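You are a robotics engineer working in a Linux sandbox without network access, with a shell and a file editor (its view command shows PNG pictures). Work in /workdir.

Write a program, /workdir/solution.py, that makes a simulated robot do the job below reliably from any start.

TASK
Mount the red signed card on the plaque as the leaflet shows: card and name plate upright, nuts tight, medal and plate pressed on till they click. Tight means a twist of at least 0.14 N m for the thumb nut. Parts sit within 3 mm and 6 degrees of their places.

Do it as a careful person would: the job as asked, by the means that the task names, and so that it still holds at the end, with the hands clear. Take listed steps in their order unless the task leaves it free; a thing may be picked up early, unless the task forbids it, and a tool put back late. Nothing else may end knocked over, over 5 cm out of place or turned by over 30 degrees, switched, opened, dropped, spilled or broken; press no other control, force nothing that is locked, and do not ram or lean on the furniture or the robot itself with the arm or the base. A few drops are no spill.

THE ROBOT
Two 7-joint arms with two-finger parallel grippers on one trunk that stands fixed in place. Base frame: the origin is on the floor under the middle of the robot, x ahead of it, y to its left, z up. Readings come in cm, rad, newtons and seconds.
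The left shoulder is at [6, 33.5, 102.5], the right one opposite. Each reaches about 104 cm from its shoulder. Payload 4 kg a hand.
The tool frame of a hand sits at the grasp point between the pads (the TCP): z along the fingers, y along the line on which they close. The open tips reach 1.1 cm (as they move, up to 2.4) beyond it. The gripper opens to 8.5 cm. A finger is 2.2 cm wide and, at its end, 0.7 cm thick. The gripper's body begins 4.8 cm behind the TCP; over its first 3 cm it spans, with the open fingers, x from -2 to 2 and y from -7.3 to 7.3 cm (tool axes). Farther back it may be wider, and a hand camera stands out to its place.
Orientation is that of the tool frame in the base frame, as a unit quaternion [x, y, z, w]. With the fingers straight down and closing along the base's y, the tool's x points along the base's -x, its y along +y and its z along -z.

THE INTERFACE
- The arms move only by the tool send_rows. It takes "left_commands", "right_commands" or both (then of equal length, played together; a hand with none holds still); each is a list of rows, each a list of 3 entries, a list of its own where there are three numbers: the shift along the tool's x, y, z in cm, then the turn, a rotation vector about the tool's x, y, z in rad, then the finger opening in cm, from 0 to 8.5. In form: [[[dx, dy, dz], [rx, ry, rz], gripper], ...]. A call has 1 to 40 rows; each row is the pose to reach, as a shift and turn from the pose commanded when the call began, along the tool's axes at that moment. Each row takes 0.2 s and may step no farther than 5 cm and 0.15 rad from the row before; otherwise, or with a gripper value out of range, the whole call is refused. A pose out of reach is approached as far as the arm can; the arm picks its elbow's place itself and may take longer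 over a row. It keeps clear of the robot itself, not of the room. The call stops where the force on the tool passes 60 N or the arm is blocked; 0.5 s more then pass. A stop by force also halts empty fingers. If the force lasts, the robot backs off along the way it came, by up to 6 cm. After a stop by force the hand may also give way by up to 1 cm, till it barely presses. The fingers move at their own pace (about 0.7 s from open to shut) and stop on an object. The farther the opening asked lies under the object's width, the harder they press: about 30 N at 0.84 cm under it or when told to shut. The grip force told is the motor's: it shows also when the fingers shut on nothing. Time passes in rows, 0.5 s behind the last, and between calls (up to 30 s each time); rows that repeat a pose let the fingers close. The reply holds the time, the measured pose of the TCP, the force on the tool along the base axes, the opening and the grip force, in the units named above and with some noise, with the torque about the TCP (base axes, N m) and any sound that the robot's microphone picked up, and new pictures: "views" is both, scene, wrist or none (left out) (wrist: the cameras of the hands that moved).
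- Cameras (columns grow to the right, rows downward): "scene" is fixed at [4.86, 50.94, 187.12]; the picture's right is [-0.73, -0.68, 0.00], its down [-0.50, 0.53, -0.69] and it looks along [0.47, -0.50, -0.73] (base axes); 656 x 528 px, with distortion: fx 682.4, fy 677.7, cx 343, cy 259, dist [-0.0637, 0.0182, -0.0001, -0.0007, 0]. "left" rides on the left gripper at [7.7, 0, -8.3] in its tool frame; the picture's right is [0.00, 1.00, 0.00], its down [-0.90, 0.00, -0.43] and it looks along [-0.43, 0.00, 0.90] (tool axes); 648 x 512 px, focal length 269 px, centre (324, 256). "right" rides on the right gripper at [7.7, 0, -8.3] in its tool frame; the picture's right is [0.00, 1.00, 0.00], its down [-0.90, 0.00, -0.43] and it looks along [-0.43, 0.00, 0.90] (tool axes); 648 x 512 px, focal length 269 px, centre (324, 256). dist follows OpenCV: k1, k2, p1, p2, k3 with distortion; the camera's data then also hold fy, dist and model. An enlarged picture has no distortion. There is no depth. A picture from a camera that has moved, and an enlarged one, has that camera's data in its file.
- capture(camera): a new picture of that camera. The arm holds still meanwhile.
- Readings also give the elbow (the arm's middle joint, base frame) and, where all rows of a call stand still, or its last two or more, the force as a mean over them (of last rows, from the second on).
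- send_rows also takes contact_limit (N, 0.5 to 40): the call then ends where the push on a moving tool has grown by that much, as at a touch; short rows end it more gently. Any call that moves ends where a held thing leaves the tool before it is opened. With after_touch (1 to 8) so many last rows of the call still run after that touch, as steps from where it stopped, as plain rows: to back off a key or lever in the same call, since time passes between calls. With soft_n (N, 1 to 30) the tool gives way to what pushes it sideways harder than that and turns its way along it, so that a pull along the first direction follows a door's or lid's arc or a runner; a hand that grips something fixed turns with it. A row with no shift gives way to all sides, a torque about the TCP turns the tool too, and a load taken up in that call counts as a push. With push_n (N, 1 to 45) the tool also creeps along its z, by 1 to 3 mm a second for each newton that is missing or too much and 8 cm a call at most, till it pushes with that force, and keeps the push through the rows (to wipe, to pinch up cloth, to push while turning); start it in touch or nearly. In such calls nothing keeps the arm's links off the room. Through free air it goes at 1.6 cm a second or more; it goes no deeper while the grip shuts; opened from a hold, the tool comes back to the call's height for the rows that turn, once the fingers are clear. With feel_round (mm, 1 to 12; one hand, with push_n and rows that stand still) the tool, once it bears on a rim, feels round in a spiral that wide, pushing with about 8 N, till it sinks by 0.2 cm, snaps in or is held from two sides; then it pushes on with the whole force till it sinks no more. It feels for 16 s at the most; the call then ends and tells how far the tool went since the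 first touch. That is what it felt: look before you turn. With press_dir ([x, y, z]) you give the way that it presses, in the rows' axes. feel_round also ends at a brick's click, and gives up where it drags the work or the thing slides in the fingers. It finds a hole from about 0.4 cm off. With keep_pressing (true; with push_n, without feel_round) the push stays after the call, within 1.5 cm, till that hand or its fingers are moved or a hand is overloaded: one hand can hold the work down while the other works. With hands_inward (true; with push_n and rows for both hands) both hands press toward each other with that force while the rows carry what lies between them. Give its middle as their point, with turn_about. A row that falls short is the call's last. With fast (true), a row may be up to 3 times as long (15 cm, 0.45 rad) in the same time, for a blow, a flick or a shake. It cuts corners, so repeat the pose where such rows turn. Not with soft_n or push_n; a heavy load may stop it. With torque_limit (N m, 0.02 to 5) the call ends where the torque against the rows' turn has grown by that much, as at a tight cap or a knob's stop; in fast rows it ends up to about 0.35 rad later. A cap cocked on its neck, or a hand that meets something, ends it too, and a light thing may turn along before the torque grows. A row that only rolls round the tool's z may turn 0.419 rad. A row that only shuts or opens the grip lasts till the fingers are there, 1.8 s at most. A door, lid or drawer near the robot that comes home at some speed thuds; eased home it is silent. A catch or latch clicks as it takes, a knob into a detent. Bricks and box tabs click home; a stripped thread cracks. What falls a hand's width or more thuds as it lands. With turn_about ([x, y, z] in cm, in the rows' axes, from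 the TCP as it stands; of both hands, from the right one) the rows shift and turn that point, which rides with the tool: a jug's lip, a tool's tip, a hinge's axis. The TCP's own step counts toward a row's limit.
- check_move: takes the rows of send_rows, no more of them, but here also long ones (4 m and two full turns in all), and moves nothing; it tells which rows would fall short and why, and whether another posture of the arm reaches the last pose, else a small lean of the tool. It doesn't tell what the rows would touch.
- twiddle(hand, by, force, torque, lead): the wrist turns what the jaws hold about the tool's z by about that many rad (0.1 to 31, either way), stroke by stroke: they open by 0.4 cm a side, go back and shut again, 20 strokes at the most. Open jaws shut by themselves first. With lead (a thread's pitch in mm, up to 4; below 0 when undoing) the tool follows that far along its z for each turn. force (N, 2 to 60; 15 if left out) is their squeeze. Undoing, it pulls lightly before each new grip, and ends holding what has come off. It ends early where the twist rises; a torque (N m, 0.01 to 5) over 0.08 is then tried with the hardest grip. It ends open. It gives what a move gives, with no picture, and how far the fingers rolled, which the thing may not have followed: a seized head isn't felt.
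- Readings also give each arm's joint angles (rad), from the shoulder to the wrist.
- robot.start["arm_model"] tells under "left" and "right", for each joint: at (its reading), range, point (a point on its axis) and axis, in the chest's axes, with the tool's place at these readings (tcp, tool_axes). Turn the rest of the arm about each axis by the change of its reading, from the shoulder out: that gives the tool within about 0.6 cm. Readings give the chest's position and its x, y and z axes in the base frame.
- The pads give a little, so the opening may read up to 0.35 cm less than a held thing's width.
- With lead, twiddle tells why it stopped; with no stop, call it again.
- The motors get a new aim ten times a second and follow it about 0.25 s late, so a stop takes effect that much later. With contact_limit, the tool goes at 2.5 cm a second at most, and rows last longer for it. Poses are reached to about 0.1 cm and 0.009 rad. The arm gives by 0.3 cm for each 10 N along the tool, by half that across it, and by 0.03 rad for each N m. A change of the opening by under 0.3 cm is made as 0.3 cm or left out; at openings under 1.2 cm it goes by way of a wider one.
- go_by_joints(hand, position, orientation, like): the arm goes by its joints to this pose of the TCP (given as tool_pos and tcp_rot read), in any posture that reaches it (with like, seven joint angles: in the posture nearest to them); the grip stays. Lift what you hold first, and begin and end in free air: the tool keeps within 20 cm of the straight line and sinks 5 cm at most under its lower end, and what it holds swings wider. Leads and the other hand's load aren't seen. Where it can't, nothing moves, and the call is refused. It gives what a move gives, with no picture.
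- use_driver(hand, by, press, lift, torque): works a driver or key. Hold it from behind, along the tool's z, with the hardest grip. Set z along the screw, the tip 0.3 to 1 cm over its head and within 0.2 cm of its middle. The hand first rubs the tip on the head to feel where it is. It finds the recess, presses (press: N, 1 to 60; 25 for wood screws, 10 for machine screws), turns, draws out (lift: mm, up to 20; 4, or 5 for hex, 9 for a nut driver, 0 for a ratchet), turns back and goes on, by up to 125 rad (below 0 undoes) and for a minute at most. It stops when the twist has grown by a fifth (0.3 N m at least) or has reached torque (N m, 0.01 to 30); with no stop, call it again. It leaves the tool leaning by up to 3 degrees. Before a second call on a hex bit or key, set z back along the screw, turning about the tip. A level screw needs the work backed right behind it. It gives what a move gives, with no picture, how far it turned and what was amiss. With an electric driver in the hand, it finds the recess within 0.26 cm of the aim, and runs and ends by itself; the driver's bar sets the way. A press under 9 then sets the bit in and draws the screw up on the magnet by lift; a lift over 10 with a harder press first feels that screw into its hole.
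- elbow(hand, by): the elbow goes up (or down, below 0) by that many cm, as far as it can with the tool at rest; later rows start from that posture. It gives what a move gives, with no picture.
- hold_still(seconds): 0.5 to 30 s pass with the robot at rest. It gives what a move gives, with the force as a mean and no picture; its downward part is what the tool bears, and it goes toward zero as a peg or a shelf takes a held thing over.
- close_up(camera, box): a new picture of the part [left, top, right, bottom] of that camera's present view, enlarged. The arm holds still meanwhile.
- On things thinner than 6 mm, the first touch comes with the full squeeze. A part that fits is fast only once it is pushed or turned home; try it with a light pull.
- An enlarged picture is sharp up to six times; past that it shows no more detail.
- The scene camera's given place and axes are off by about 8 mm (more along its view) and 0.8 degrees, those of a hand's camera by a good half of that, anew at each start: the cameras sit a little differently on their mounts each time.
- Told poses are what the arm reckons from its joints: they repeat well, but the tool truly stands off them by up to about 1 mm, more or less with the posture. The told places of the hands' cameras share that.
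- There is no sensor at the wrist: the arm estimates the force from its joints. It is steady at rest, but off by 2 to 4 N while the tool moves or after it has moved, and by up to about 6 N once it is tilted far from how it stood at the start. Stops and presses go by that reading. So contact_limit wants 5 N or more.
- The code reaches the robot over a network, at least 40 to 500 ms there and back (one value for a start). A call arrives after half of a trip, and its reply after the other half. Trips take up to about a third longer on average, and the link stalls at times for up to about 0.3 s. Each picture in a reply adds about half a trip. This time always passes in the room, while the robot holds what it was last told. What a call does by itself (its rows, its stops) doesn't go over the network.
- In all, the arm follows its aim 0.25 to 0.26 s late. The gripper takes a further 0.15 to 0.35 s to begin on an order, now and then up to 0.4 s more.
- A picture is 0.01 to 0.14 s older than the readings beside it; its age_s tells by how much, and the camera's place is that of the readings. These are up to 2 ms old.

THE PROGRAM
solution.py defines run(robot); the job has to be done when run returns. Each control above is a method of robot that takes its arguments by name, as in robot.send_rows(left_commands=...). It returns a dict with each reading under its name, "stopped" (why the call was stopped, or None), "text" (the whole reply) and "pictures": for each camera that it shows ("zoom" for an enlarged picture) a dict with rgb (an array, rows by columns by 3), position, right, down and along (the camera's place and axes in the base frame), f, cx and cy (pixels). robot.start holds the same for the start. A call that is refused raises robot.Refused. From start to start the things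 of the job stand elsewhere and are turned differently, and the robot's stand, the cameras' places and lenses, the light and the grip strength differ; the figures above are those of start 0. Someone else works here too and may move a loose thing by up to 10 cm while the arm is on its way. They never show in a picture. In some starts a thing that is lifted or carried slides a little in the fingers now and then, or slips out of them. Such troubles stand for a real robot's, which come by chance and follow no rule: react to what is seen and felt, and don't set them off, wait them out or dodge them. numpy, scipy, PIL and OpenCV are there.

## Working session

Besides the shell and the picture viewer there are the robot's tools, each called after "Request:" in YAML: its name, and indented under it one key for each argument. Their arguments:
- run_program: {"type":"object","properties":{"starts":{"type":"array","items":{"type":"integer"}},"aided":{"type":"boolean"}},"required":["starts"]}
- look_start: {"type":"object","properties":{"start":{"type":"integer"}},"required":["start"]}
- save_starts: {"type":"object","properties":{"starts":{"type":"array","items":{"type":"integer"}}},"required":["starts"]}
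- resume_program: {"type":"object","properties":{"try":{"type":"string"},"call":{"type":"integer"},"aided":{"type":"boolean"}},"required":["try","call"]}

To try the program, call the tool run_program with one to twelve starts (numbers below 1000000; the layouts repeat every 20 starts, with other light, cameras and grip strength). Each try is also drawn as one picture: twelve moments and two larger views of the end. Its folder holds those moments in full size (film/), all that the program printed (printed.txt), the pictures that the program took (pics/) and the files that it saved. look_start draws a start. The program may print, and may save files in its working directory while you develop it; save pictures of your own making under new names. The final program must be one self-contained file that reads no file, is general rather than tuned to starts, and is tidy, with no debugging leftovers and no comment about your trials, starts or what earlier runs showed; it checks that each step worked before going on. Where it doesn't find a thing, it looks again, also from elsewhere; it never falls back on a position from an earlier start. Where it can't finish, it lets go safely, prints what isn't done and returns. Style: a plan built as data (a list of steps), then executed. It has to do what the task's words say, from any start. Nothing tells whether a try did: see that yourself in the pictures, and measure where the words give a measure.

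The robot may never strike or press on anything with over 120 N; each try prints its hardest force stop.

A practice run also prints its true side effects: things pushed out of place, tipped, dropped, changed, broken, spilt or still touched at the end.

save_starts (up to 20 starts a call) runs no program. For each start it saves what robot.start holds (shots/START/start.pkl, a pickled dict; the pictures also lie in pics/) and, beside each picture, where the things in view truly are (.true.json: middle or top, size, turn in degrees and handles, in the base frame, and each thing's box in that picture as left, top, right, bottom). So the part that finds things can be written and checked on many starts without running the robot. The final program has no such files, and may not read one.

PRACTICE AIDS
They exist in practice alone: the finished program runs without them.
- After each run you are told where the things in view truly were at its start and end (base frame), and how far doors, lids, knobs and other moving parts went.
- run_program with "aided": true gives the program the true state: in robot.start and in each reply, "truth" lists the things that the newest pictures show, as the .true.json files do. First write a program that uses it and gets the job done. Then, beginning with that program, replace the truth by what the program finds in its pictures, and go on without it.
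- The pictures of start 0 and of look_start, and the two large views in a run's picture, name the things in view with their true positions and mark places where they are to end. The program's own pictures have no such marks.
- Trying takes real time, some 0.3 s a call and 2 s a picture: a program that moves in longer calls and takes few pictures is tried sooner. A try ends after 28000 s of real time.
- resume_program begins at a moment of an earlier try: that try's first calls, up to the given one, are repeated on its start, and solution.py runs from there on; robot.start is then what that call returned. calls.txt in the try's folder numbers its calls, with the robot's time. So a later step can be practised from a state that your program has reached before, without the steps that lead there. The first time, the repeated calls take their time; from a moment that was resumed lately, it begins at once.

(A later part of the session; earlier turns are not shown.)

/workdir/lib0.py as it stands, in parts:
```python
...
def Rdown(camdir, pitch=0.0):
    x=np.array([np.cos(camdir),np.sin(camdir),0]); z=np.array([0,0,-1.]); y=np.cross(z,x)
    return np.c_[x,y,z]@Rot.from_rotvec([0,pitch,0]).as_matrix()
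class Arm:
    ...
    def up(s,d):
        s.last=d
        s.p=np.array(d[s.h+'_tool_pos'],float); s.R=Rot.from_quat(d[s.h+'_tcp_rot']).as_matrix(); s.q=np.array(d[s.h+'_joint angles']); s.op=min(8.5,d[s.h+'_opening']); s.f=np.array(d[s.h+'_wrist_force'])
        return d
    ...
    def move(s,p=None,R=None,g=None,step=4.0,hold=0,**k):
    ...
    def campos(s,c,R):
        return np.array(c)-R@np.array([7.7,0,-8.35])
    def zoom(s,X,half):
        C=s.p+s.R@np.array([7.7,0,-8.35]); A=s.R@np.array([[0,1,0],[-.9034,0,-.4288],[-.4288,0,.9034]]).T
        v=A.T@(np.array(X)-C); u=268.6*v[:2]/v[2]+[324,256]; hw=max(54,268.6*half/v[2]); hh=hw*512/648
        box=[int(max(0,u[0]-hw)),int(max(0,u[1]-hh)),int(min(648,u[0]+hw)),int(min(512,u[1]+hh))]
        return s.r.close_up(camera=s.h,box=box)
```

```bash
cd /workdir; head -c 5000 runs/004_start0/printed.txt | cut -c1-900; cat > tmp/mont.py <<'EOF'
import sys,cv2,numpy as np
def mont(files,out,cols=3,size=(648,512),gamma=1.0):
    L=[]
    for f in files:
        im=cv2.imread(f) if isinstance(f,str) else f
        im=cv2.resize(im,size,interpolation=cv2.INTER_AREA)
        if gamma!=1: im=(255*(im/255.)**gamma).astype(np.uint8)
        if isinstance(f,str): cv2.putText(im,f.split('/')[-1][:-4],(5,18),0,0.6,(0,255,255),1)
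        L.append(im)
    while len(L)%cols: L.append(L[0]*0)
    cv2.imwrite(out,np.vstack([np.hstack(L[i:i+cols]) for i in range(0,len(L),cols)]))
if __name__=='__main__': mont(sys.argv[3:],sys.argv[1],int(sys.argv[2]))
EOF
cd runs/004_start0; python3 ../../tmp/mont.py ../../tmp/m1.png 3 medal.png medal2.png plate.png card.png plq_w.png stud.png slot.png sq.png nut.png;  python3 ../../tmp/mont.py ../../tmp/m2.png 3 bed.png bed2.png bed3.png cover.png cover2.png l_over.png
```

```text
/workdir/runs/004_start0 ['Refused', 'start']
clock: 1.7
left_tool_pos: [34.28, 53.69, 119.34]
left_tcp_rot: [0.0, 1.0, 0.0, 0.0]
left_wrist_force: [-0.2, 0.3, 0.1]
left_wrist_torque: [-0.05, -0.12, 0.03]
left_opening: 8.52
left_grasp_force: 0.1
left_joint angles: [-0.056, 0.099, 0.674, 1.3, -0.063, 1.763, -2.426]
left_elbow: [10.5, 33.91, 144.3]
right_tool_pos: [39.97, -28.02, 111.93]
right_tcp_rot: [0.001, 1.0, 0.001, -0.001]
right_wrist_force: [-1.6, 0.2, 1.0]
right_wrist_torque: [0.01, -0.22, 0.13]
right_opening: 8.52
right_grasp_force: 0.1
right_joint angles: [0.312, 0.068, 0.188, 1.555, -0.014, 1.522, 3.016]
right_elbow: [9.01, -32.59, 144.5]
right joints allow a turn about the tool's z of: [6.109, 0.0]
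chest position: [0.01, -0.0, 102.48]
chest axes: [[1.0, 0.0, 0.0], [0.0, 1.0, 0.0], [0.0, 0.0, 1.0]]
{'stopped': None, 'clock': 1.7, 'left_tool_pos': [34.28, 53.69, 119.34], 'left_tcp_rot': [0.0, 1.0, 0.0, 0.0], 'left_wrist_force': [-0.2, 0.3, 0.1], 'left_wrist_torque': [-0.05, -0.12, 0.03], 'left_opening': 8.52, 'left_grasp_force': 0.1, 'left_joint angles': [-0.056, 0.099, 0.674, 1.3, -0.063, 1.763, -2.426], 'left_elbow': [10.5, 33.91, 144.3], 'right_tool_pos': [39.97, -28.02, 111.93], 'right_tcp_rot': [0.001, 1.0, 0.001, -0.001], 'right_wrist_force': [-1.6, 0.2, 1.0], 'right_wrist_torque': [0.01, -0.22, 0.13], 'right_opening': 8.52, 'right_grasp_force': 0.1, 'right_joint angles': [0.312, 0.068, 0.188, 1.555, -0.014, 1.522, 3.016], 'right_elbow': [9.01, -32.59, 144.5], "right joints allow a turn about the tool's z of": [6.109, 0.0], 'chest position': [0.01, -0.0, 102.48], 'chest axes': [[1.0, 0.0, 0.0], [0.0, 1.0, 0.0], [0.0, 0.0, 1.0]], 'pictures': {}}
r_over [ 39.97 -28.02 111.93] [ 0.312  0.068  0.188  1.555 -0.014  1.522  3.016] [ 7.727  0.071 -8.404] [-4.300e-01 -5.000e-04  9.028e-01] [0.0013 1.     0.0012] 268.6
dict_keys(['stopped', 'text', 'taken', 'truth', 'pictures']) taken
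{'stopped': None, 'text': 'right hand would fall short: row 1, 2, 3 (row 1: joint 4, 7 at its end (1 is at the shoulder); short by 8.5 cm and 0.0 rad; another posture of the arm reaches the last pose)', 'right hand would fall short': 'row 1, 2, 3 (row 1: joint 4, 7 at its end (1 is at the shoulder); short by 8.5 cm and 0.0 rad; another posture of the arm reaches the last pose)', 'pictures': {}}
medal [ 51.12 -23.15 101.68] [ 0.314  0.391  0.152  1.464 -0.059  1.295  2.983] [ 7.794 -0.026 -8.379] [-0.432   0.0015  0.9019] [ 0.0012  1.     -0.001 ] 1463.0
medal_w [ 51.12 -23.15 101.68] [ 0.314  0.391  0.152  1.464 -0.059  1.295  2.983] [ 7.814 -0.036 -8.389] [-0.4324  0.0016  0.9017] [ 0.0012  1.     -0.0011] 268.6
medal2 [ 43.37 -23.26 100.99] [ 0.351  0.22   0.12   1.728 -0.028  1.19   2.92 ] [ 7.686  0.03  -8.411] [-4.258e-01  6.000e-04  9.047e-01] [-8.e-04  1.e+00 -1.e-03] 1599.0
plate [ 46.97 -44.92 101.04] [ 0.031  0.323  0.428  1.611 -0.133  1.236  2.936] [ 7.716 -0.013 -8.379] [-0.4297 -0.0013  0.9029] [-1.2e-03  1.0e+00  9.0e-04] 1389.1
card [ 56.04 -34.51 105.  ] [ 0.19   0.475  0.38   1.246 -0.175  1.454  2.686] [ 7.734e+00 -6.000e-03 -8.391e+00] [-4.291e-01 -5.000e-04  9.032e-01] [-2.e-04  1.e+00  5.e-04] 906.5
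plq_w [ 54.05  -8.06 108.02] [ 0.552  0.567  0.155  0.972 -0.082  1.606  2.716] [ 7.733 -0.021 -8.415] [-0.4285  0.0019  0.9036] [-1.0e-04  1.0e+00 -2.1e-03] 268.6
stud [ 54.05  -8.06 108.02] [ 0.552  0.567  0.155  0.972 -0.082  1.606  2.716] [ 7.743 -0.011 -8.426] [-0.4286  0.0022  0.9035] [-1.0e-04  1.0e+00 -2.5e-03] 1611.5
slot [ 54.05  -8.06 108.02] [ 0.552  0.567  0.155  0.972 -0.082  1.606  2.716] [ 7.743 -0.021 -8.416] [-0.4285  0.0021  0.9036] [-2.0e-04  1.0e+00 -2.4e-03] 1611.5
sq [ 54.05  -8.06 108.02] [ 0.552  0.567  0.155  0.972 -0.082  1.606  2.716] [ 7.743 -0.021 -8.416] [-0.4285  0.002   0.9036] [-2.0e-04  1.0e+00 -2.3e-03] 1611.5
left hand would fall short: row 1 (row 1: joint 6, 7 at its end (1 is at the shoulder); short by 7.1 cm and 0.0 rad; another posture of the arm reaches the last pose)
[ 0.194 -0.014  0.419  1.377  0.007  1.775 -0.414]
[ 0.183 -0.014  0.414  1.377  0.003  1.775  2.091]
l_over [ 45.03  14.98 111.89] [ 0.538  0.278  0.148  1.297 -0.037  1.573  2.751] [ 7.65  -0.015 -8.35 ] [-4.287e-01  3.000e-04  9.035e-01] [1.7e-03 1.0e+00 4.0e-04] 268.6
bed [ 56.54   9.86 105.03] [ 0.506  0.616  0.162  0.984 -0.089  1.553  2.772] [ 7.743 -0.08  -8.29 ] [-4.318e-01 -6.000e-04  9.020e-01] [0.e+00 1.e+00 8.e-04] 684.2
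bed2 [ 56.54   9.86 105.03] [ 0.506  0.616  0.162  0.984 -0.089  1.553  2.772] [ 7.763 -0.07  -8.3  ] [-4.324e-01 -7.000e-04  9.017e-01] [1.e-04 1.e+00 8.e-04] 1540.2
bed3 [ 56.54   9.86 105.03] [ 0.506  0.616  0.162  0.984 -0.089  1.553  2.772] [ 7.763 -0.07  -8.31 ] [-4.325e-01 -8.000e-04  9.017e-01] [1.e-04 1.e+00 1.e-03] 1611.5
cover [ 56.45  20.19 104.97] [ 0.347  0.517  0.18   1.159 -0.087  1.475  2.962] [ 7.63  -0.083 -8.36 ] [-0.4284  0.0025  0.9036] [-2.0e-04  1.0e+00 -2.8e-03] 694.5
cover2 [ 56.45  20.19 104.97] [ 0.347  0.517  0.18   1.159 -0.087  1.475  2.962
```

View /workdir/tmp/m1.png

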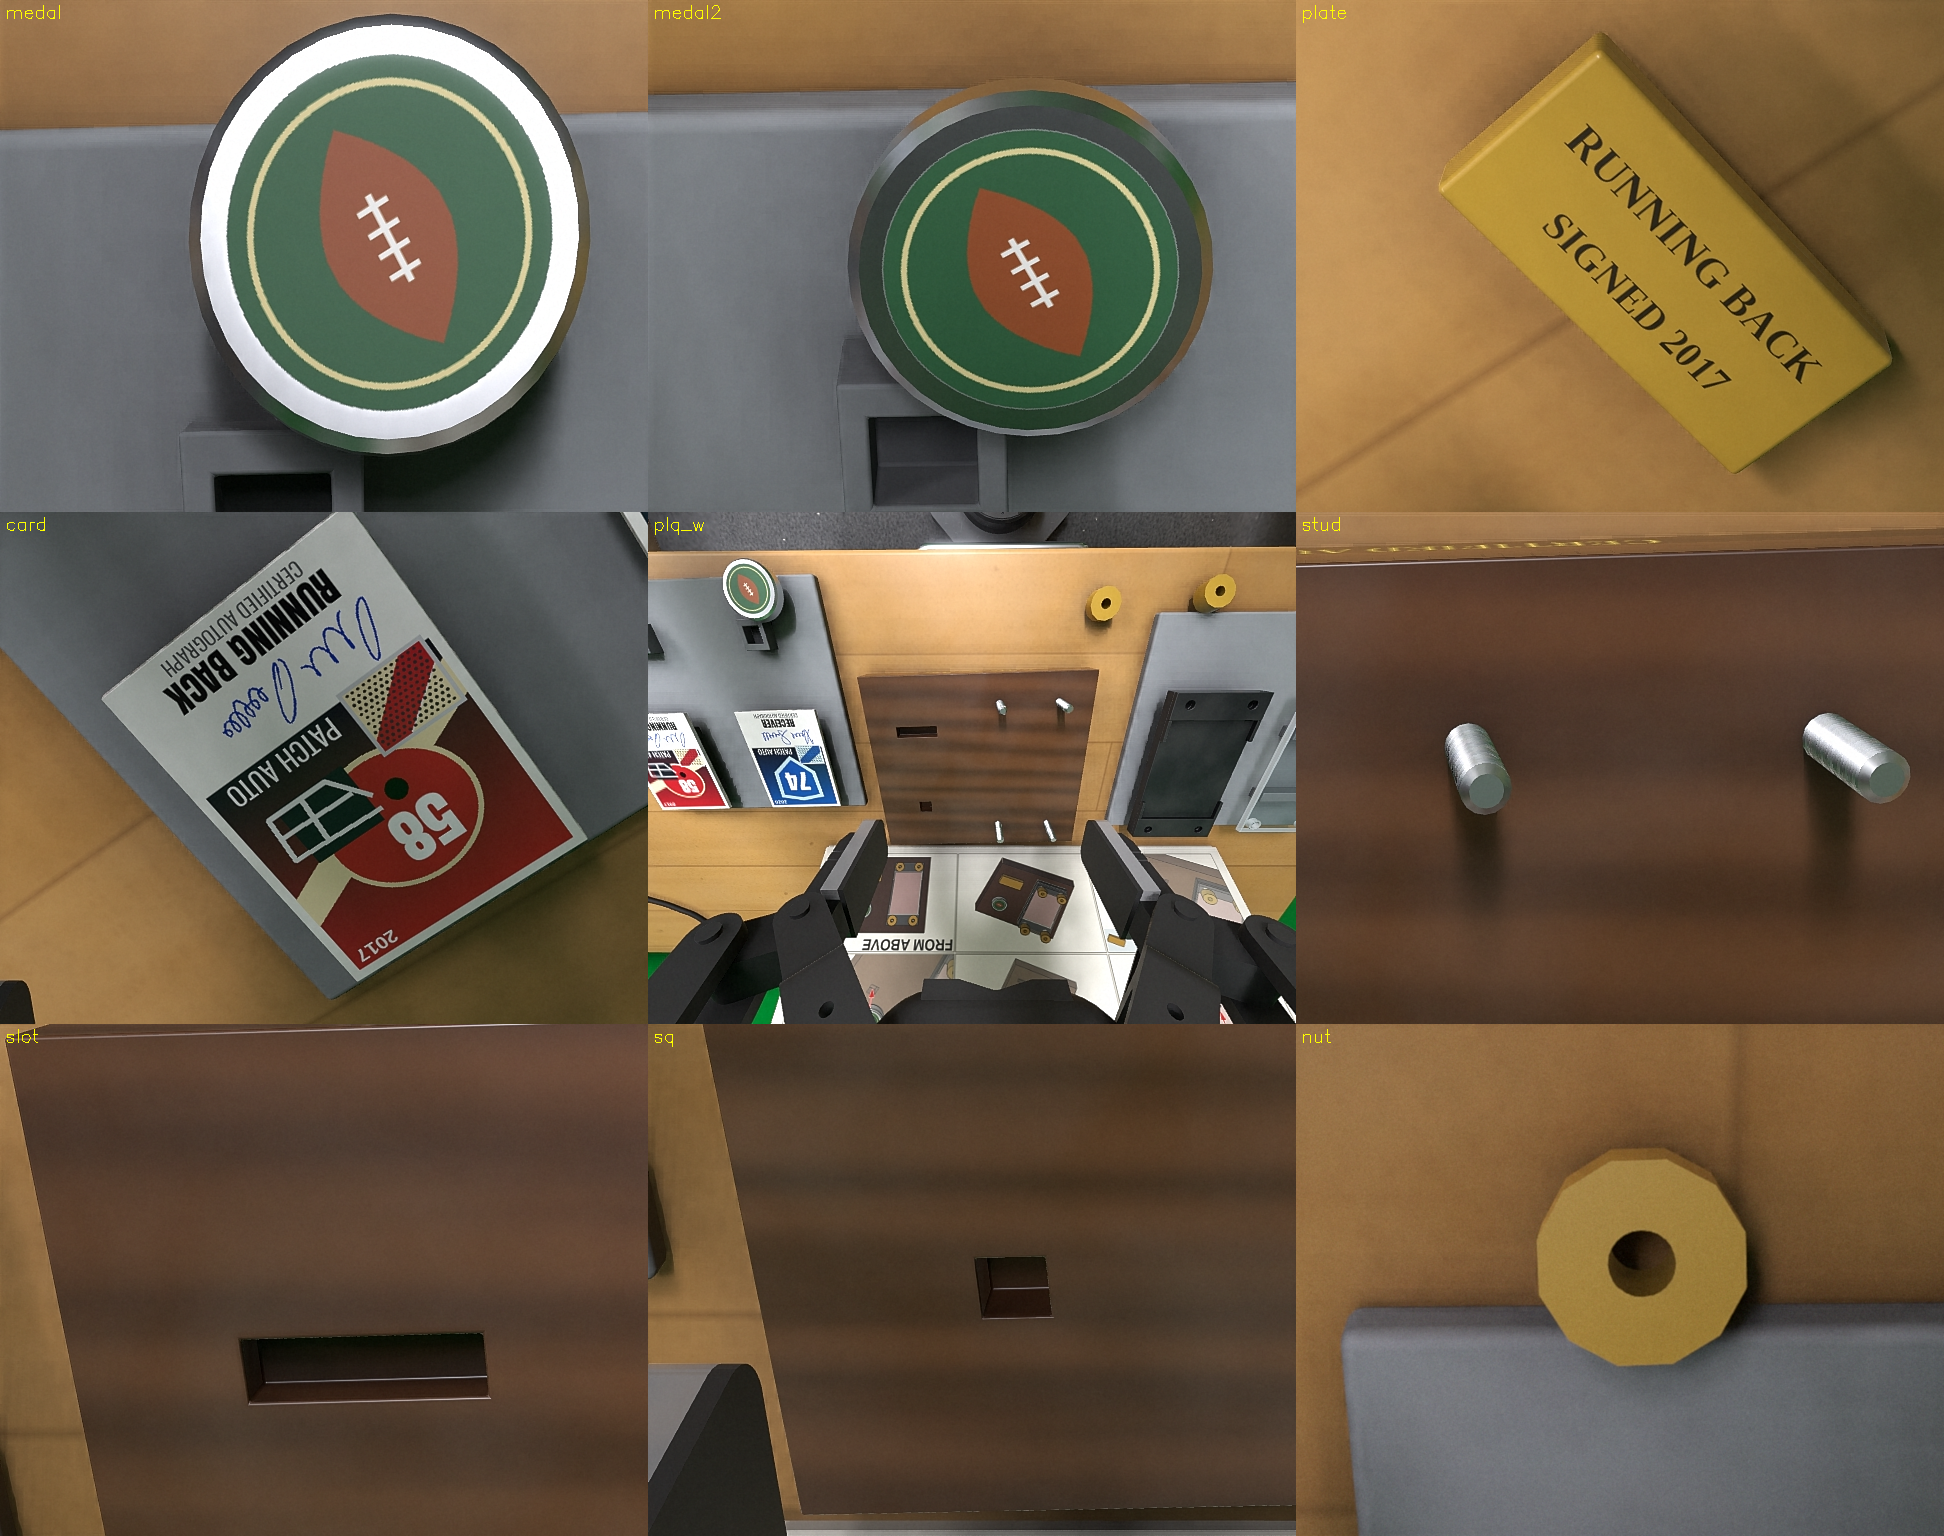

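View /workdir/tmp/m2.png

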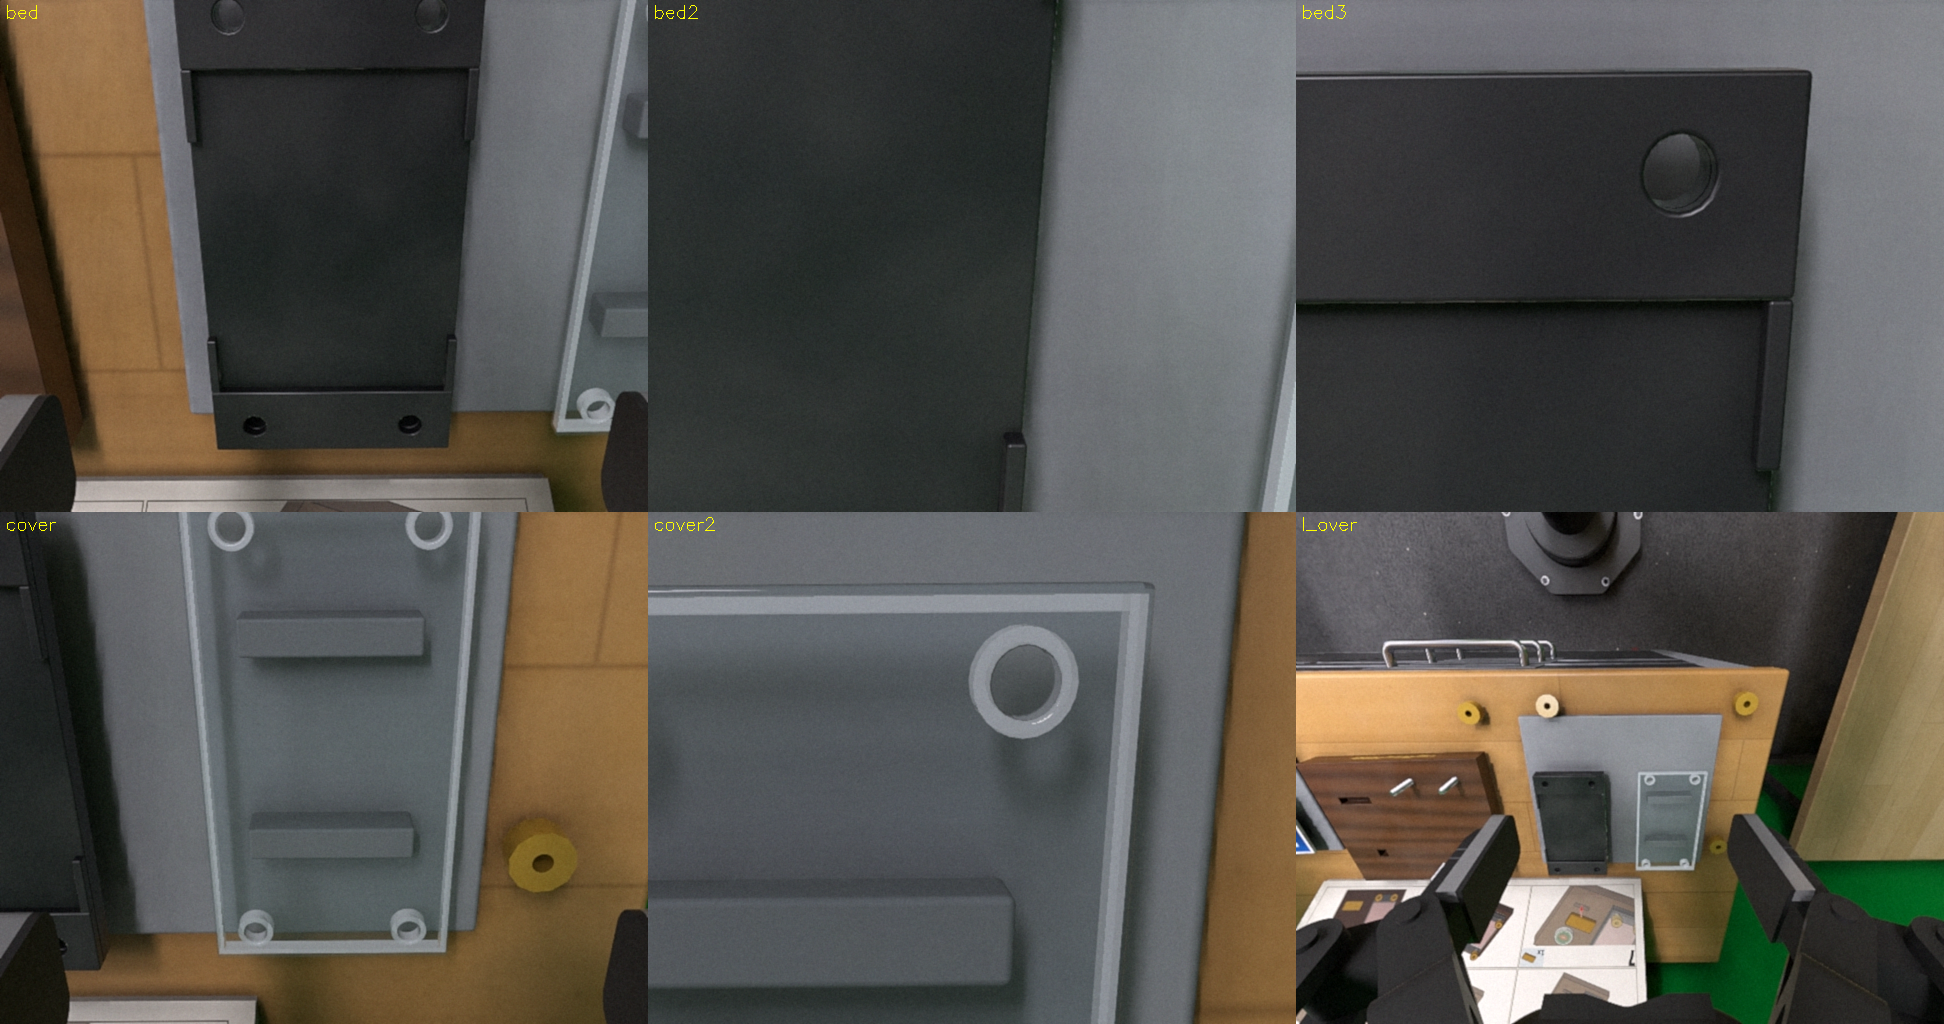

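```bash
cd /workdir; cat > solution.py <<'EOF'
import sys; sys.path.insert(0,'/workdir')
from lib0 import *
def run(robot):
    L=Arm(robot,'left'); R=Arm(robot,'right')
    log=[]
    def shot(a,name,X=None,half=None):
        m=dict(a.last); a.up(robot.hold_still(seconds=0.5)); h=dict(a.last)
        r=robot.capture(camera=a.h) if X is None else a.zoom(X,half)
        p=list(r['pictures'].values())[0]
        a.up(robot.hold_still(seconds=0.5))
        log.append((name,a.h,a.last[a.h+'_tool_pos'],a.last[a.h+'_tcp_rot'],a.q,p))
        off=a.R.T@(p['position']-a.p)
        print(name,m[a.h+'_tool_pos'],h[a.h+'_tool_pos'],a.p,a.last[a.h+'_tcp_rot'],np.round(off,3),np.round(a.R.T@p['along'],4),np.round(a.R.T@p['right'],4)[[0,2]])
    L.move([30,53,119])
    X=np.array([55.9,-29.3,95.3])
    R.move([45,-28,112],Rdown(np.pi))
    i=0
    for cd,pit,rol,h,dx in [(180,0,0,8,0),(180,0,0,16,-3),(150,15,0,9,0),(120,0,15,9,0),(90,0,0,8,0),(90,0,-15,12,3),(60,-15,0,9,0),(30,0,0,8,0),(0,0,0,8,-3),(0,10,15,10,0),(-45,0,0,8,0),(-90,0,0,8,0),(-90,-15,-10,10,0),(-130,0,0,8,0)]:
        Rm=Rdown(np.radians(cd),np.radians(pit))@Rot.from_rotvec([np.radians(rol),0,0]).as_matrix()
        R.move(X-Rm[:,2]*h+[dx,0,0],Rm); shot(R,f'c{i}',X,11); i+=1
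    pickle.dump(log,open('log.pkl','wb'))
EOF
```

```text
(no output)
```

Request:
run_program:
  starts: [0]

```text
start 0: the program ran to its end; ended at 73 s after 58 calls; force stops 0; side effects: none; picture: runs/005_start0/film.png
truly, at the start (base frame, cm): walnut plaque middle [56.6, -8.1, 95.3], turned -89.0 degrees; card bed middle [56.5, 9.8, 95.6], turned -90.0 degrees; signed card middle [56.0, -34.5, 95.1], turned -89.0 degrees; acrylic cover middle [56.5, 20.2, 95.3], turned -90.0 degrees; thumb nut middle [60.6, 26.6, 93.7], turned 81.0 degrees; thumb nut middle [43.5, 26.7, 93.7], turned -90.0 degrees; thumb nut middle [43.6, 8.2, 93.8], turned -44.0 degrees; thumb nut middle [44.1, 0.7, 93.7], turned -173.0 degrees; football medal middle [43.4, -23.2, 94.6], turned -150.0 degrees; name plate middle [47.0, -45.1, 93.7], turned 6.0 degrees; signed card middle [55.7, -24.1, 95.1], turned -89.0 degrees; parts rest middle [51.9, -29.4, 94.0], turned -89.0 degrees
truly, at the end (base frame, cm): walnut plaque middle [56.6, -8.1, 95.3], turned -89.0 degrees; card bed middle [56.5, 9.8, 95.6], turned -90.0 degrees; signed card middle [56.0, -34.5, 95.1], turned -89.0 degrees; acrylic cover middle [56.5, 20.2, 95.3], turned -90.0 degrees; thumb nut middle [60.6, 26.6, 93.7], turned 81.0 degrees; thumb nut middle [43.5, 26.7, 93.7], turned -90.0 degrees; thumb nut middle [43.6, 8.2, 93.8], turned -44.0 degrees; thumb nut middle [44.1, 0.7, 93.7], turned -173.0 degrees; football medal middle [43.4, -23.2, 94.6], turned -150.0 degrees; name plate middle [47.0, -45.1, 93.7], turned 6.0 degrees; signed card middle [55.7, -24.1, 95.1], turned -89.0 degrees; parts rest middle [51.9, -29.4, 94.0], turned -89.0 degrees; light tent cord middle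 [78.0, -50.0, 94.6]; light tent plug middle [86.8, -40.0, 106.0], turned -90.0 degrees; third cabinet shallow drawer middle [56.3, -5.7, 81.3], slid to 0.0 (shut 0.0, open 32.0); card plaque leaflet middle [76.2, -3.6, 106.3], turned -90.0 degrees
truly, parts that move: third cabinet shallow drawer slides from 0 (shut) to 320 (open) mm: 0 at the start, 0 to 0 on the way, 0 at the end
c0 [55.89, -29.43, 103.32] [55.88, -29.41, 103.32] [ 55.88 -29.41 103.32] [0.0, 1.0, 0.0, 0.0] [ 7.72  0.01 -8.38] [-4.286e-01  4.000e-04  9.035e-01] [-0.0009 -0.0008]
c1 [52.94, -29.25, 111.08] [52.94, -29.25, 111.1] [ 52.94 -29.25 111.1 ] [0.0, 1.0, 0.0, 0.0] [ 7.73  0.01 -8.4 ] [-4.287e-01  6.000e-04  9.035e-01] [-0.0009 -0.0011]
c2 [57.95, -30.46, 104.1] [57.95, -30.45, 104.09] [ 57.95 -30.45 104.09] [0.256, 0.958, 0.034, -0.126] [ 7.765e+00  7.000e-03 -8.386e+00] [-4.283e-01  4.000e-04  9.037e-01] [ 0.0005 -0.0001]
c3 [57.9, -28.16, 104.05] [57.89, -28.08, 104.04] [ 57.89 -28.08 104.04] [0.498, 0.857, -0.114, -0.064] [ 7.721 -0.051 -8.414] [-4.286e-01 -4.000e-04  9.036e-01] [0.0005 0.0006]
c4 [55.87, -29.34, 103.32] [55.87, -29.36, 103.32] [ 55.87 -29.36 103.33] [0.707, 0.708, 0.002, -0.003] [ 7.699 -0.051 -8.356] [-4.304e-01 -9.000e-04  9.026e-01] [0.0005 0.0012]
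c5 [55.74, -29.28, 106.86] [55.75, -29.24, 106.87] [ 55.75 -29.24 106.88] [0.701, 0.701, 0.092, 0.093] [ 7.708e+00 -5.000e-03 -8.389e+00] [-0.4303 -0.002   0.9027] [-0.0003  0.0021]
c6 [57.14, -27.31, 103.96] [57.12, -27.32, 103.97] [ 57.12 -27.32 103.96] [0.857, 0.497, -0.115, 0.067] [ 7.65  -0.051 -8.418] [-0.4296 -0.0023  0.903 ] [0.0008 0.003 ]
c7 [55.95, -29.28, 103.28] [55.88, -29.32, 103.29] [ 55.88 -29.32 103.29] [0.967, 0.256, -0.001, 0.001] [ 7.661 -0.079 -8.399] [-4.305e-01  1.000e-04  9.027e-01] [0.0012 0.0005]
c8 [52.94, -29.29, 103.32] [52.95, -29.29, 103.3] [ 52.95 -29.29 103.31] [1.0, 0.003, 0.003, -0.002] [ 7.65   0.012 -8.364] [-0.4323 -0.0012  0.9017] [-0.0003  0.001 ]
c9 [54.15, -31.86, 104.81] [54.15, -31.9, 104.8] [ 54.16 -31.9  104.8 ] [0.988, 0.009, 0.084, -0.132] [ 7.674 -0.056 -8.395] [-0.4309 -0.      0.9025] [-0.0007 -0.0003]
c10 [55.96, -29.24, 103.25] [55.96, -29.26, 103.27] [ 55.96 -29.26 103.26] [0.924, -0.382, 0.002, 0.002] [ 7.631  0.036 -8.4  ] [-4.310e-01 -1.000e-04  9.025e-01] [0.0009 0.0006]
c11 [55.88, -29.33, 103.33] [55.87, -29.33, 103.32] [ 55.87 -29.33 103.32] [-0.707, 0.708, -0.001, 0.0] [ 7.662  0.047 -8.419] [-4.320e-01  7.000e-04  9.019e-01] [-0.0012 -0.0014]
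c12 [57.6, -31.82, 104.78] [57.61, -31.84, 104.81] [ 57.61 -31.84 104.8 ] [0.708, -0.688, -0.155, -0.031] [ 7.662  0.058 -8.368] [-4.319e-01 -1.000e-04  9.019e-01] [-0.0008 -0.0002]
c13 [55.99, -29.29, 103.22] [55.97, -29.31, 103.23] [ 55.97 -29.31 103.23] [-0.422, 0.907, 0.0, -0.002] [ 7.728  0.043 -8.412] [-0.4307  0.0011  0.9025] [ 0.     -0.0011]
```

```bash
cd /workdir; cat > tmp/ba.py <<'EOF'
import pickle,cv2,numpy as np,sys
from scipy.spatial.transform import Rotation as Rot
from scipy.optimize import least_squares
log=pickle.load(open(sys.argv[1],'rb'))
A0=np.array([[0,1,0],[-.9034,0,-.4288],[-.4288,0,.9034]]).T; C0=np.array([7.7,0,-8.39])
def orth(M):
    u,_,v=np.linalg.svd(M); return u@v
views=[]
for name,h,tp,tq,q,p in log:
    Rc=orth(np.c_[p['right'],p['down'],p['along']]); Rt=Rot.from_quat(tq).as_matrix()
    views.append(dict(p=p,cam=(np.array(p['position']),Rc),tool=(np.array(tp)+Rt@C0,Rt@orth(A0))))
# ortho + KLT
S=50; x0,y0=50,-39; N=(1000,600)
def ortho(v):
    C,R=v['cam']; p=v['p']; K=np.array([[p['f'],0,p['cx']],[0,p['f'],p['cy']],[0,0,1]])
    H=K@R.T@np.array([[0,1/S,x0-C[0]],[1/S,0,y0-C[1]],[0,0,95.3-C[2]]])
    g=cv2.cvtColor(p['rgb'],cv2.COLOR_RGB2GRAY)
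    return cv2.warpPerspective(g,H,N,flags=cv2.INTER_CUBIC|cv2.WARP_INVERSE_MAP),H
O=[ortho(v) for v in views]
ref=O[0][0]; cv2.imwrite('/workdir/tmp/o.png',np.vstack([O[0][0],O[8][0]]))
pts=cv2.goodFeaturesToTrack(ref,120,0.05,25)[:,0]
obs=[]
for i,(o,H) in enumerate(O):
    for j,(u,v) in enumerate(pts.astype(int)):
        if min(u,v)<90 or u>N[0]-90 or v>N[1]-90: continue
        t=ref[v-25:v+26,u-25:u+26]; w=o[v-90:v+91,u-90:u+91]
        m=cv2.matchTemplate(w,t,cv2.TM_CCOEFF_NORMED); _,mx,_,(a,b)=cv2.minMaxLoc(m)
        if mx<0.9 or min(a,b)<1 or max(a,b)>m.shape[0]-2: continue
        da=(m[b,a-1]-m[b,a+1])/2/(m[b,a-1]+m[b,a+1]-2*mx); db=(m[b-1,a]-m[b+1,a])/2/(m[b-1,a]+m[b+1,a]-2*mx)
        x=H@[u+a+da-65,v+b+db-65,1]; p=views[i]['p']
        obs.append((i,j,(x[0]/x[2]-p['cx'])/p['f'],(x[1]/x[2]-p['cy'])/p['f']))
obs=np.array(obs); I=obs[:,0].astype(int); J=obs[:,1].astype(int)
cnt=np.bincount(J); keep=cnt[J]>=6; obs=obs[keep]; I=I[keep]; J=J[keep]; uj,J=np.unique(J,return_inverse=True)
print(len(obs),np.bincount(I))
for src in('cam','tool'):
  for usef in (0,1):
    Cs=np.array([v[src][0] for v in views]); Rs=np.array([v[src][1] for v in views])
    def solve(x):
        R=Rs@Rot.from_rotvec(x[3:6]).as_matrix(); C=Cs+Rs@x[:3]
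        k=1+usef*x[6]
        d=np.einsum('nij,nj->ni',R[I],np.c_[obs[:,2]*k,obs[:,3]*k,np.ones(len(I))]); d/=np.linalg.norm(d,axis=1)[:,None]
        P=np.eye(3)-d[:,:,None]*d[:,None,:]; M=np.zeros((len(uj),3,3)); b=np.zeros((len(uj),3))
        np.add.at(M,J,P); np.add.at(b,J,np.einsum('nij,nj->ni',P,C[I])); X=np.linalg.solve(M,b[...,None])[...,0]
        return np.einsum('nij,nj->ni',P,X[J]-C[I]),X
    r=least_squares(lambda x:solve(x)[0].ravel(),np.zeros(7),loss='soft_l1',f_scale=0.02,x_scale=[.1,.1,.1,.01,.01,.01,.01])
    e,X=solve(r.x)
    print(src,np.round(r.x,4),'med err mm',10*np.median(np.linalg.norm(e,axis=1)),'z',np.median(X[:,2]))
    print('  ',[np.round(10*np.median(e[I==i],axis=0),2)[:2].tolist() for i in range(len(views))])
EOF
python3 tmp/ba.py runs/005_start0/log.pkl
```

```text
1272 [99 98 98 92 93 93 80 89 95 93 73 91 84 94]
cam [-0.4703 -0.008   0.1974  0.0047 -0.0051 -0.002   0.    ] med err mm 0.14028430887619536 z 95.36690973581653
   [[0.2, 0.09], [0.11, -0.03], [-0.07, -0.12], [-0.12, 0.08], [-0.11, 0.01], [0.02, 0.07], [0.12, -0.01], [0.07, -0.1], [-0.01, 0.15], [-0.07, -0.0], [0.02, 0.03], [0.0, -0.17], [-0.21, -0.1], [0.04, 0.13]]
cam [-0.4697 -0.0071  0.1542  0.0047 -0.0051 -0.0021 -0.0027] med err mm 0.14169851213517298 z 95.36551069313917
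   [[0.2, 0.09], [0.09, -0.04], [-0.07, -0.13], [-0.11, 0.07], [-0.11, 0.0], [0.0, 0.07], [0.13, -0.02], [0.08, -0.11], [-0.0, 0.15], [-0.06, 0.0], [0.02, 0.04], [0.01, -0.16], [-0.21, -0.09], [0.03, 0.14]]
tool [-0.4666 -0.0068  0.2698  0.0047 -0.0055 -0.0013  0.    ] med err mm 0.09748278707039314 z 95.26848520266368
   [[0.11, -0.02], [0.01, -0.05], [-0.1, 0.11], [-0.01, 0.07], [-0.08, -0.05], [-0.03, -0.07], [-0.07, 0.05], [0.11, 0.01], [-0.02, -0.06], [0.08, -0.05], [-0.1, -0.02], [0.02, 0.14], [-0.0, -0.05], [0.03, -0.02]]
tool [-0.467  -0.0071  0.2817  0.0047 -0.0055 -0.0013  0.0008] med err mm 0.09689448406139263 z 95.26860431430524
   [[0.11, -0.02], [0.01, -0.04], [-0.1, 0.11], [-0.01, 0.07], [-0.09, -0.05], [-0.02, -0.07], [-0.08, 0.05], [0.1, 0.01], [-0.03, -0.06], [0.08, -0.05], [-0.09, -0.03], [0.03, 0.14], [-0.0, -0.05], [0.03, -0.02]]
```

```bash
cd /workdir
cat > solution.py <<'EOF'
import sys; sys.path.insert(0,'/workdir')
from lib0 import *
def run(robot):
    L=Arm(robot,'left'); R=Arm(robot,'right')
    log=[]
    def shot(a,name,X=None,half=None):
        a.up(robot.hold_still(seconds=0.5))
        r=robot.capture(camera=a.h) if X is None else a.zoom(X,half)
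        p=list(r['pictures'].values())[0]
        cv2.imwrite(name+'.png',p['rgb'][:,:,::-1])
        log.append((name,a.h,a.last[a.h+'_tool_pos'],a.last[a.h+'_tcp_rot'],a.op,p))
    L.move([30,53,119])
    D=Rdown(np.pi)
    R.move([45,-28,112],D)
    def top(name,X,half,h=15,Rm=D):
        R.move(R.campos(np.array(X)+[0,0,h],Rm),Rm); shot(R,name,X,half)
    top('plq',[54,-8.1,95],14,22)
    top('studs',[51.1,-4,96],4.5,16)
    top('slot',[52.5,-12.5,95],4,16)
    top('bed_a',[51,9.8,96],4.5,15)
    R.move([50,-10,108],Rdown(np.pi*.75)); 
    Rm=Rdown(np.pi/2)
    top('sq',[60.5,-12.5,95],4,16,Rm)
    top('card',[56,-34.5,95.3],6.5,16,Rm)
    top('plate',[47,-45.1,94.5],4,16,Rm)
    Rm=Rdown(np.pi,-0.7)
    R.move([47,-45,106],Rm); R.move(np.array([47,-45.1,94])-Rm[:,2]*9+Rm[:,0]*-3,Rm); shot(R,'plate_s',[47,-45.1,94],4)
    R.move(np.array([43.4,-23.2,94.6])-Rm[:,2]*9+Rm[:,0]*-3,Rm); shot(R,'medal_s',[43.4,-23.2,94.6],4)
    R.move(np.array([51,-4,96])-Rm[:,2]*10+Rm[:,0]*-3,Rm); shot(R,'stud_s',[51,-4,95.5],5)
    R.move(np.array([51,9.8,96])-Rm[:,2]*10+Rm[:,0]*-3,Rm); shot(R,'bed_s',[51,9.8,95.5],5)
    R.move([45,-15,108],D)
    R.move([45,-37.5,104],D)
    for g in (8.5,7,5,3.6,2.1,0):
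        R.move(g=g,hold=5); shot(R,f'fing{g}')
    R.move([44,-13,104],D)
    for g in (0,2.1,3.6,5,6.4,7,8.5):
        R.move([44.5,-12,97],D,g=g,hold=4)
        r=R.move([44.5,-12,93.5],step=0.1,contact_limit=6); print(g,R.op,r['stopped'],R.p,R.f)
        r=R.up(robot.hold_still(seconds=1)); print('    ',R.p,R.f)
    print(r['text'])
    R.move([44.5,-12,104])
    pickle.dump(log,open('log.pkl','wb'))
EOF
```

```text
(no output)
```

Request:
run_program:
  starts: [0]

```text
start 0: the program ran to its end; ended at 153 s after 80 calls; force stops 0; side effects: none; picture: runs/006_start0/film.png
truly, at the start (base frame, cm): walnut plaque middle [56.6, -8.1, 95.3], turned -89.0 degrees; card bed middle [56.5, 9.8, 95.6], turned -90.0 degrees; signed card middle [56.0, -34.5, 95.1], turned -89.0 degrees; acrylic cover middle [56.5, 20.2, 95.3], turned -90.0 degrees; thumb nut middle [60.6, 26.6, 93.7], turned 81.0 degrees; thumb nut middle [43.5, 26.7, 93.7], turned -90.0 degrees; thumb nut middle [43.6, 8.2, 93.8], turned -44.0 degrees; thumb nut middle [44.1, 0.7, 93.7], turned -173.0 degrees; football medal middle [43.4, -23.2, 94.6], turned -150.0 degrees; name plate middle [47.0, -45.1, 93.7], turned 6.0 degrees; signed card middle [55.7, -24.1, 95.1], turned -89.0 degrees; parts rest middle [51.9, -29.4, 94.0], turned -89.0 degrees
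truly, at the end (base frame, cm): walnut plaque middle [56.6, -8.1, 95.3], turned -89.0 degrees; card bed middle [56.5, 9.8, 95.6], turned -90.0 degrees; signed card middle [56.0, -34.5, 95.1], turned -89.0 degrees; acrylic cover middle [56.5, 20.2, 95.3], turned -90.0 degrees; thumb nut middle [60.6, 26.6, 93.7], turned 81.0 degrees; thumb nut middle [43.5, 26.7, 93.7], turned -90.0 degrees; thumb nut middle [43.6, 8.2, 93.8], turned -44.0 degrees; thumb nut middle [44.1, 0.7, 93.7], turned -173.0 degrees; football medal middle [43.4, -23.2, 94.6], turned -150.0 degrees; name plate middle [47.0, -45.1, 93.7], turned 6.0 degrees; signed card middle [55.7, -24.1, 95.1], turned -89.0 degrees; parts rest middle [51.9, -29.4, 94.0], turned -89.0 degrees; third cabinet shallow drawer middle [56.3, -5.7, 81.3], slid to 0.0 (shut 0.0, open 32.0); parts rest middle [54.1, 15.0, 94.0], turned -90.0 degrees; card plaque leaflet middle [76.2, -3.6, 106.3], turned -90.0 degrees; third cabinet tool drawer middle [56.1, -5.7, 72.9], slid to 0.0 (shut 0.0, open 32.0)
truly, parts that move: third cabinet shallow drawer slides from 0 (shut) to 320 (open) mm: 0 at the start, 0 to 0 on the way, 0 at the end; third cabinet tool drawer slides from 0 (shut) to 320 (open) mm: 0 at the start, 0 to 0 on the way, 0 at the end; second cabinet shallow drawer slides from 0 (shut) to 320 (open) mm: 0 at the start, 0 to 0 on the way, 0 at the end; light tent button slides from 0 (shut) to 2 (open) mm: -0 at the start, -0 to -0 on the way, -0 at the end; second cabinet tool drawer slides from 0 (shut) to 320 (open) mm: 0 at the start, 0 to 0 on the way, 0 at the end; third cabinet lowest drawer slides from 0 (shut) to 320 (open) mm: 0 at the start, 0 to 0 on the way, 0 at the end
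tool changed by as much as was asked; the commanded pose now lies on the row's line, as far along as the tool got [ 44.54 -12.05  95.4 ] [-1.7  1.3  1.8]
     [ 44.54 -12.04  95.4 ] [-1.6  1.6  1.1]
2.1 2.08 stopped in row 19 (right hand): the force on the tool changed by as much as was asked; the commanded pose now lies on the row's line, as far along as the tool got [ 44.5  -11.95  95.43] [-0.9  1.5  3.3]
     [ 44.51 -11.94  95.43] [-0.6  1.5  2.7]
3.6 3.6 stopped in row 20 (right hand): the force on the tool changed by as much as was asked; the commanded pose now lies on the row's line, as far along as the tool got [ 44.51 -11.99  95.29] [-1.   1.4  1.1]
     [ 44.52 -11.98  95.3 ] [-0.7  1.6  0.4]
5 5.0 stopped in row 21 (right hand): the force on the tool changed by as much as was asked; the commanded pose now lies on the row's line, as far along as the tool got [ 44.5  -12.01  95.1 ] [-3.   3.8  1.7]
     [ 44.5  -12.01  95.1 ] [-3.   3.5  1.6]
6.4 6.4 stopped in row 25 (right hand): the force on the tool changed by as much as was asked; the commanded pose now lies on the row's line, as far along as the tool got [ 44.49 -12.02  94.8 ] [-3.9  0.6  2.8]
     [ 44.5  -12.01  94.8 ] [-4.   0.9  2.5]
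7 7.0 stopped in row 28 (right hand): the force on the tool changed by as much as was asked; the commanded pose now lies on the row's line, as far along as the tool got [ 44.53 -11.98  94.61] [-1.6  0.2  2.9]
     [ 44.53 -11.97  94.61] [-1.5  0.3  2.6]
8.5 8.5 stopped in row 33 (right hand): the force on the tool changed by as much as was asked; the commanded pose now lies on the row's line, as far along as the tool got [ 44.5  -11.98  94.08] [0.9 1.6 1.2]
     [ 44.5  -11.98  94.09] [1.  1.7 0.7]
clock: 151.1
left_tool_pos: [29.96, 53.01, 119.0]
left_tcp_rot: [0.0, 1.0, 0.0, 0.0]
left_wrist_force: [0.6, 0.6, 0.6]
left_mean force: [0.63, 0.58, 0.63]
left_wrist_torque: [-0.05, -0.03, -0.02]
left_opening: 8.52
left_grasp_force: 0.0
left_joint angles: [-0.038, -0.014, 0.656, 1.41, 0.009, 1.742, -2.445]
left_elbow: [5.8, 33.71, 144.6]
right_tool_pos: [44.5, -11.98, 94.09]
right_tcp_rot: [0.0, 1.0, 0.0, 0.0]
right_wrist_force: [1.0, 1.7, 0.7]
right_mean force: [0.94, 1.71, 0.73]
right_wrist_torque: [-0.2, 0.18, 0.09]
right_opening: 8.52
right_grasp_force: 0.3
right_joint angles: [0.01, 0.518, -0.73, 1.676, 0.38, 1.094, 2.288]
right_elbow: [26.51, -33.49, 139.19]
chest position: [0.01, -0.0, 102.48]
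chest axes: [[1.0, 0.0, 0.0], [0.0, 1.0, 0.0], [0.0, 0.0, 1.0]]
```

```bash
cd /workdir; cat > tmp/geo.py <<'EOF'
import pickle,cv2,numpy as np,sys
from scipy.spatial.transform import Rotation as Rot
A0=np.array([[0,1,0],[-.9034,0,-.4288],[-.4288,0,.9034]]).T; C0=np.array([7.7,0,-8.39])
u,_,v=np.linalg.svd(A0); A0=u@v
cal=np.array([-0.4666,-0.0068,0.2698,0.0047,-0.0055,-0.0013])
V={}
for name,h,tp,tq,q,p in pickle.load(open('/workdir/runs/006_start0/log.pkl','rb')):
    Rt=Rot.from_quat(tq).as_matrix(); Rc=Rt@A0
    V[name]=dict(C=np.array(tp)+Rt@C0+Rc@cal[:3],R=Rc@Rot.from_rotvec(cal[3:]).as_matrix(),p=p,tp=np.array(tp),Rt=Rt)
def ortho(v,c,yaw,w,h,S,gamma=1,grid=1):
    p=v['p'];K=np.array([[p['f'],0,p['cx']],[0,p['f'],p['cy']],[0,0,1]])
    ex=np.array([np.cos(yaw),np.sin(yaw),0]); ey=np.array([-np.sin(yaw),np.cos(yaw),0])
    H=K@v['R'].T@np.c_[ex/S,-ey/S,np.array(c)-ex*w/2+ey*h/2-v['C']]
    im=cv2.warpPerspective(p['rgb'][:,:,::-1],H,(int(w*S),int(h*S)),flags=cv2.INTER_CUBIC|cv2.WARP_INVERSE_MAP)
    im=(255*(im/255.)**gamma).astype(np.uint8)
    for k in range(-20,21):
        for j in range(-20,21):
            cv2.drawMarker(im,(int(round(S*(w/2+k*grid))),int(round(S*(h/2+j*grid)))),(0,0,255) if k*j==0 else (255,255,0),0,5)
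    return im
def back(v,uv,z):
    p=v['p']; d=v['R']@[(uv[0]-p['cx'])/p['f'],(uv[1]-p['cy'])/p['f'],1]; return v['C']+d*(z-v['C'][2])/d[2]
def tri(obs):
    M=0;b=0
    for n,uv in obs:
        v=V[n];p=v['p']; d=v['R']@[(uv[0]-p['cx'])/p['f'],(uv[1]-p['cy'])/p['f'],1]; d/=np.linalg.norm(d); P=np.eye(3)-np.outer(d,d); M=M+P; b=b+P@v['C']
    return np.linalg.solve(M,b)
EOF
cd runs/006_start0; python3 ../../tmp/mont.py ../../tmp/m1.png 3 plq.png studs.png stud_s.png slot.png sq.png bed_a.png bed_s.png plate_s.png medal_s.png; python3 ../../tmp/mont.py ../../tmp/m2.png 3 fing8.5.png fing7.png fing2.1.png
```

```text
(no output)
```

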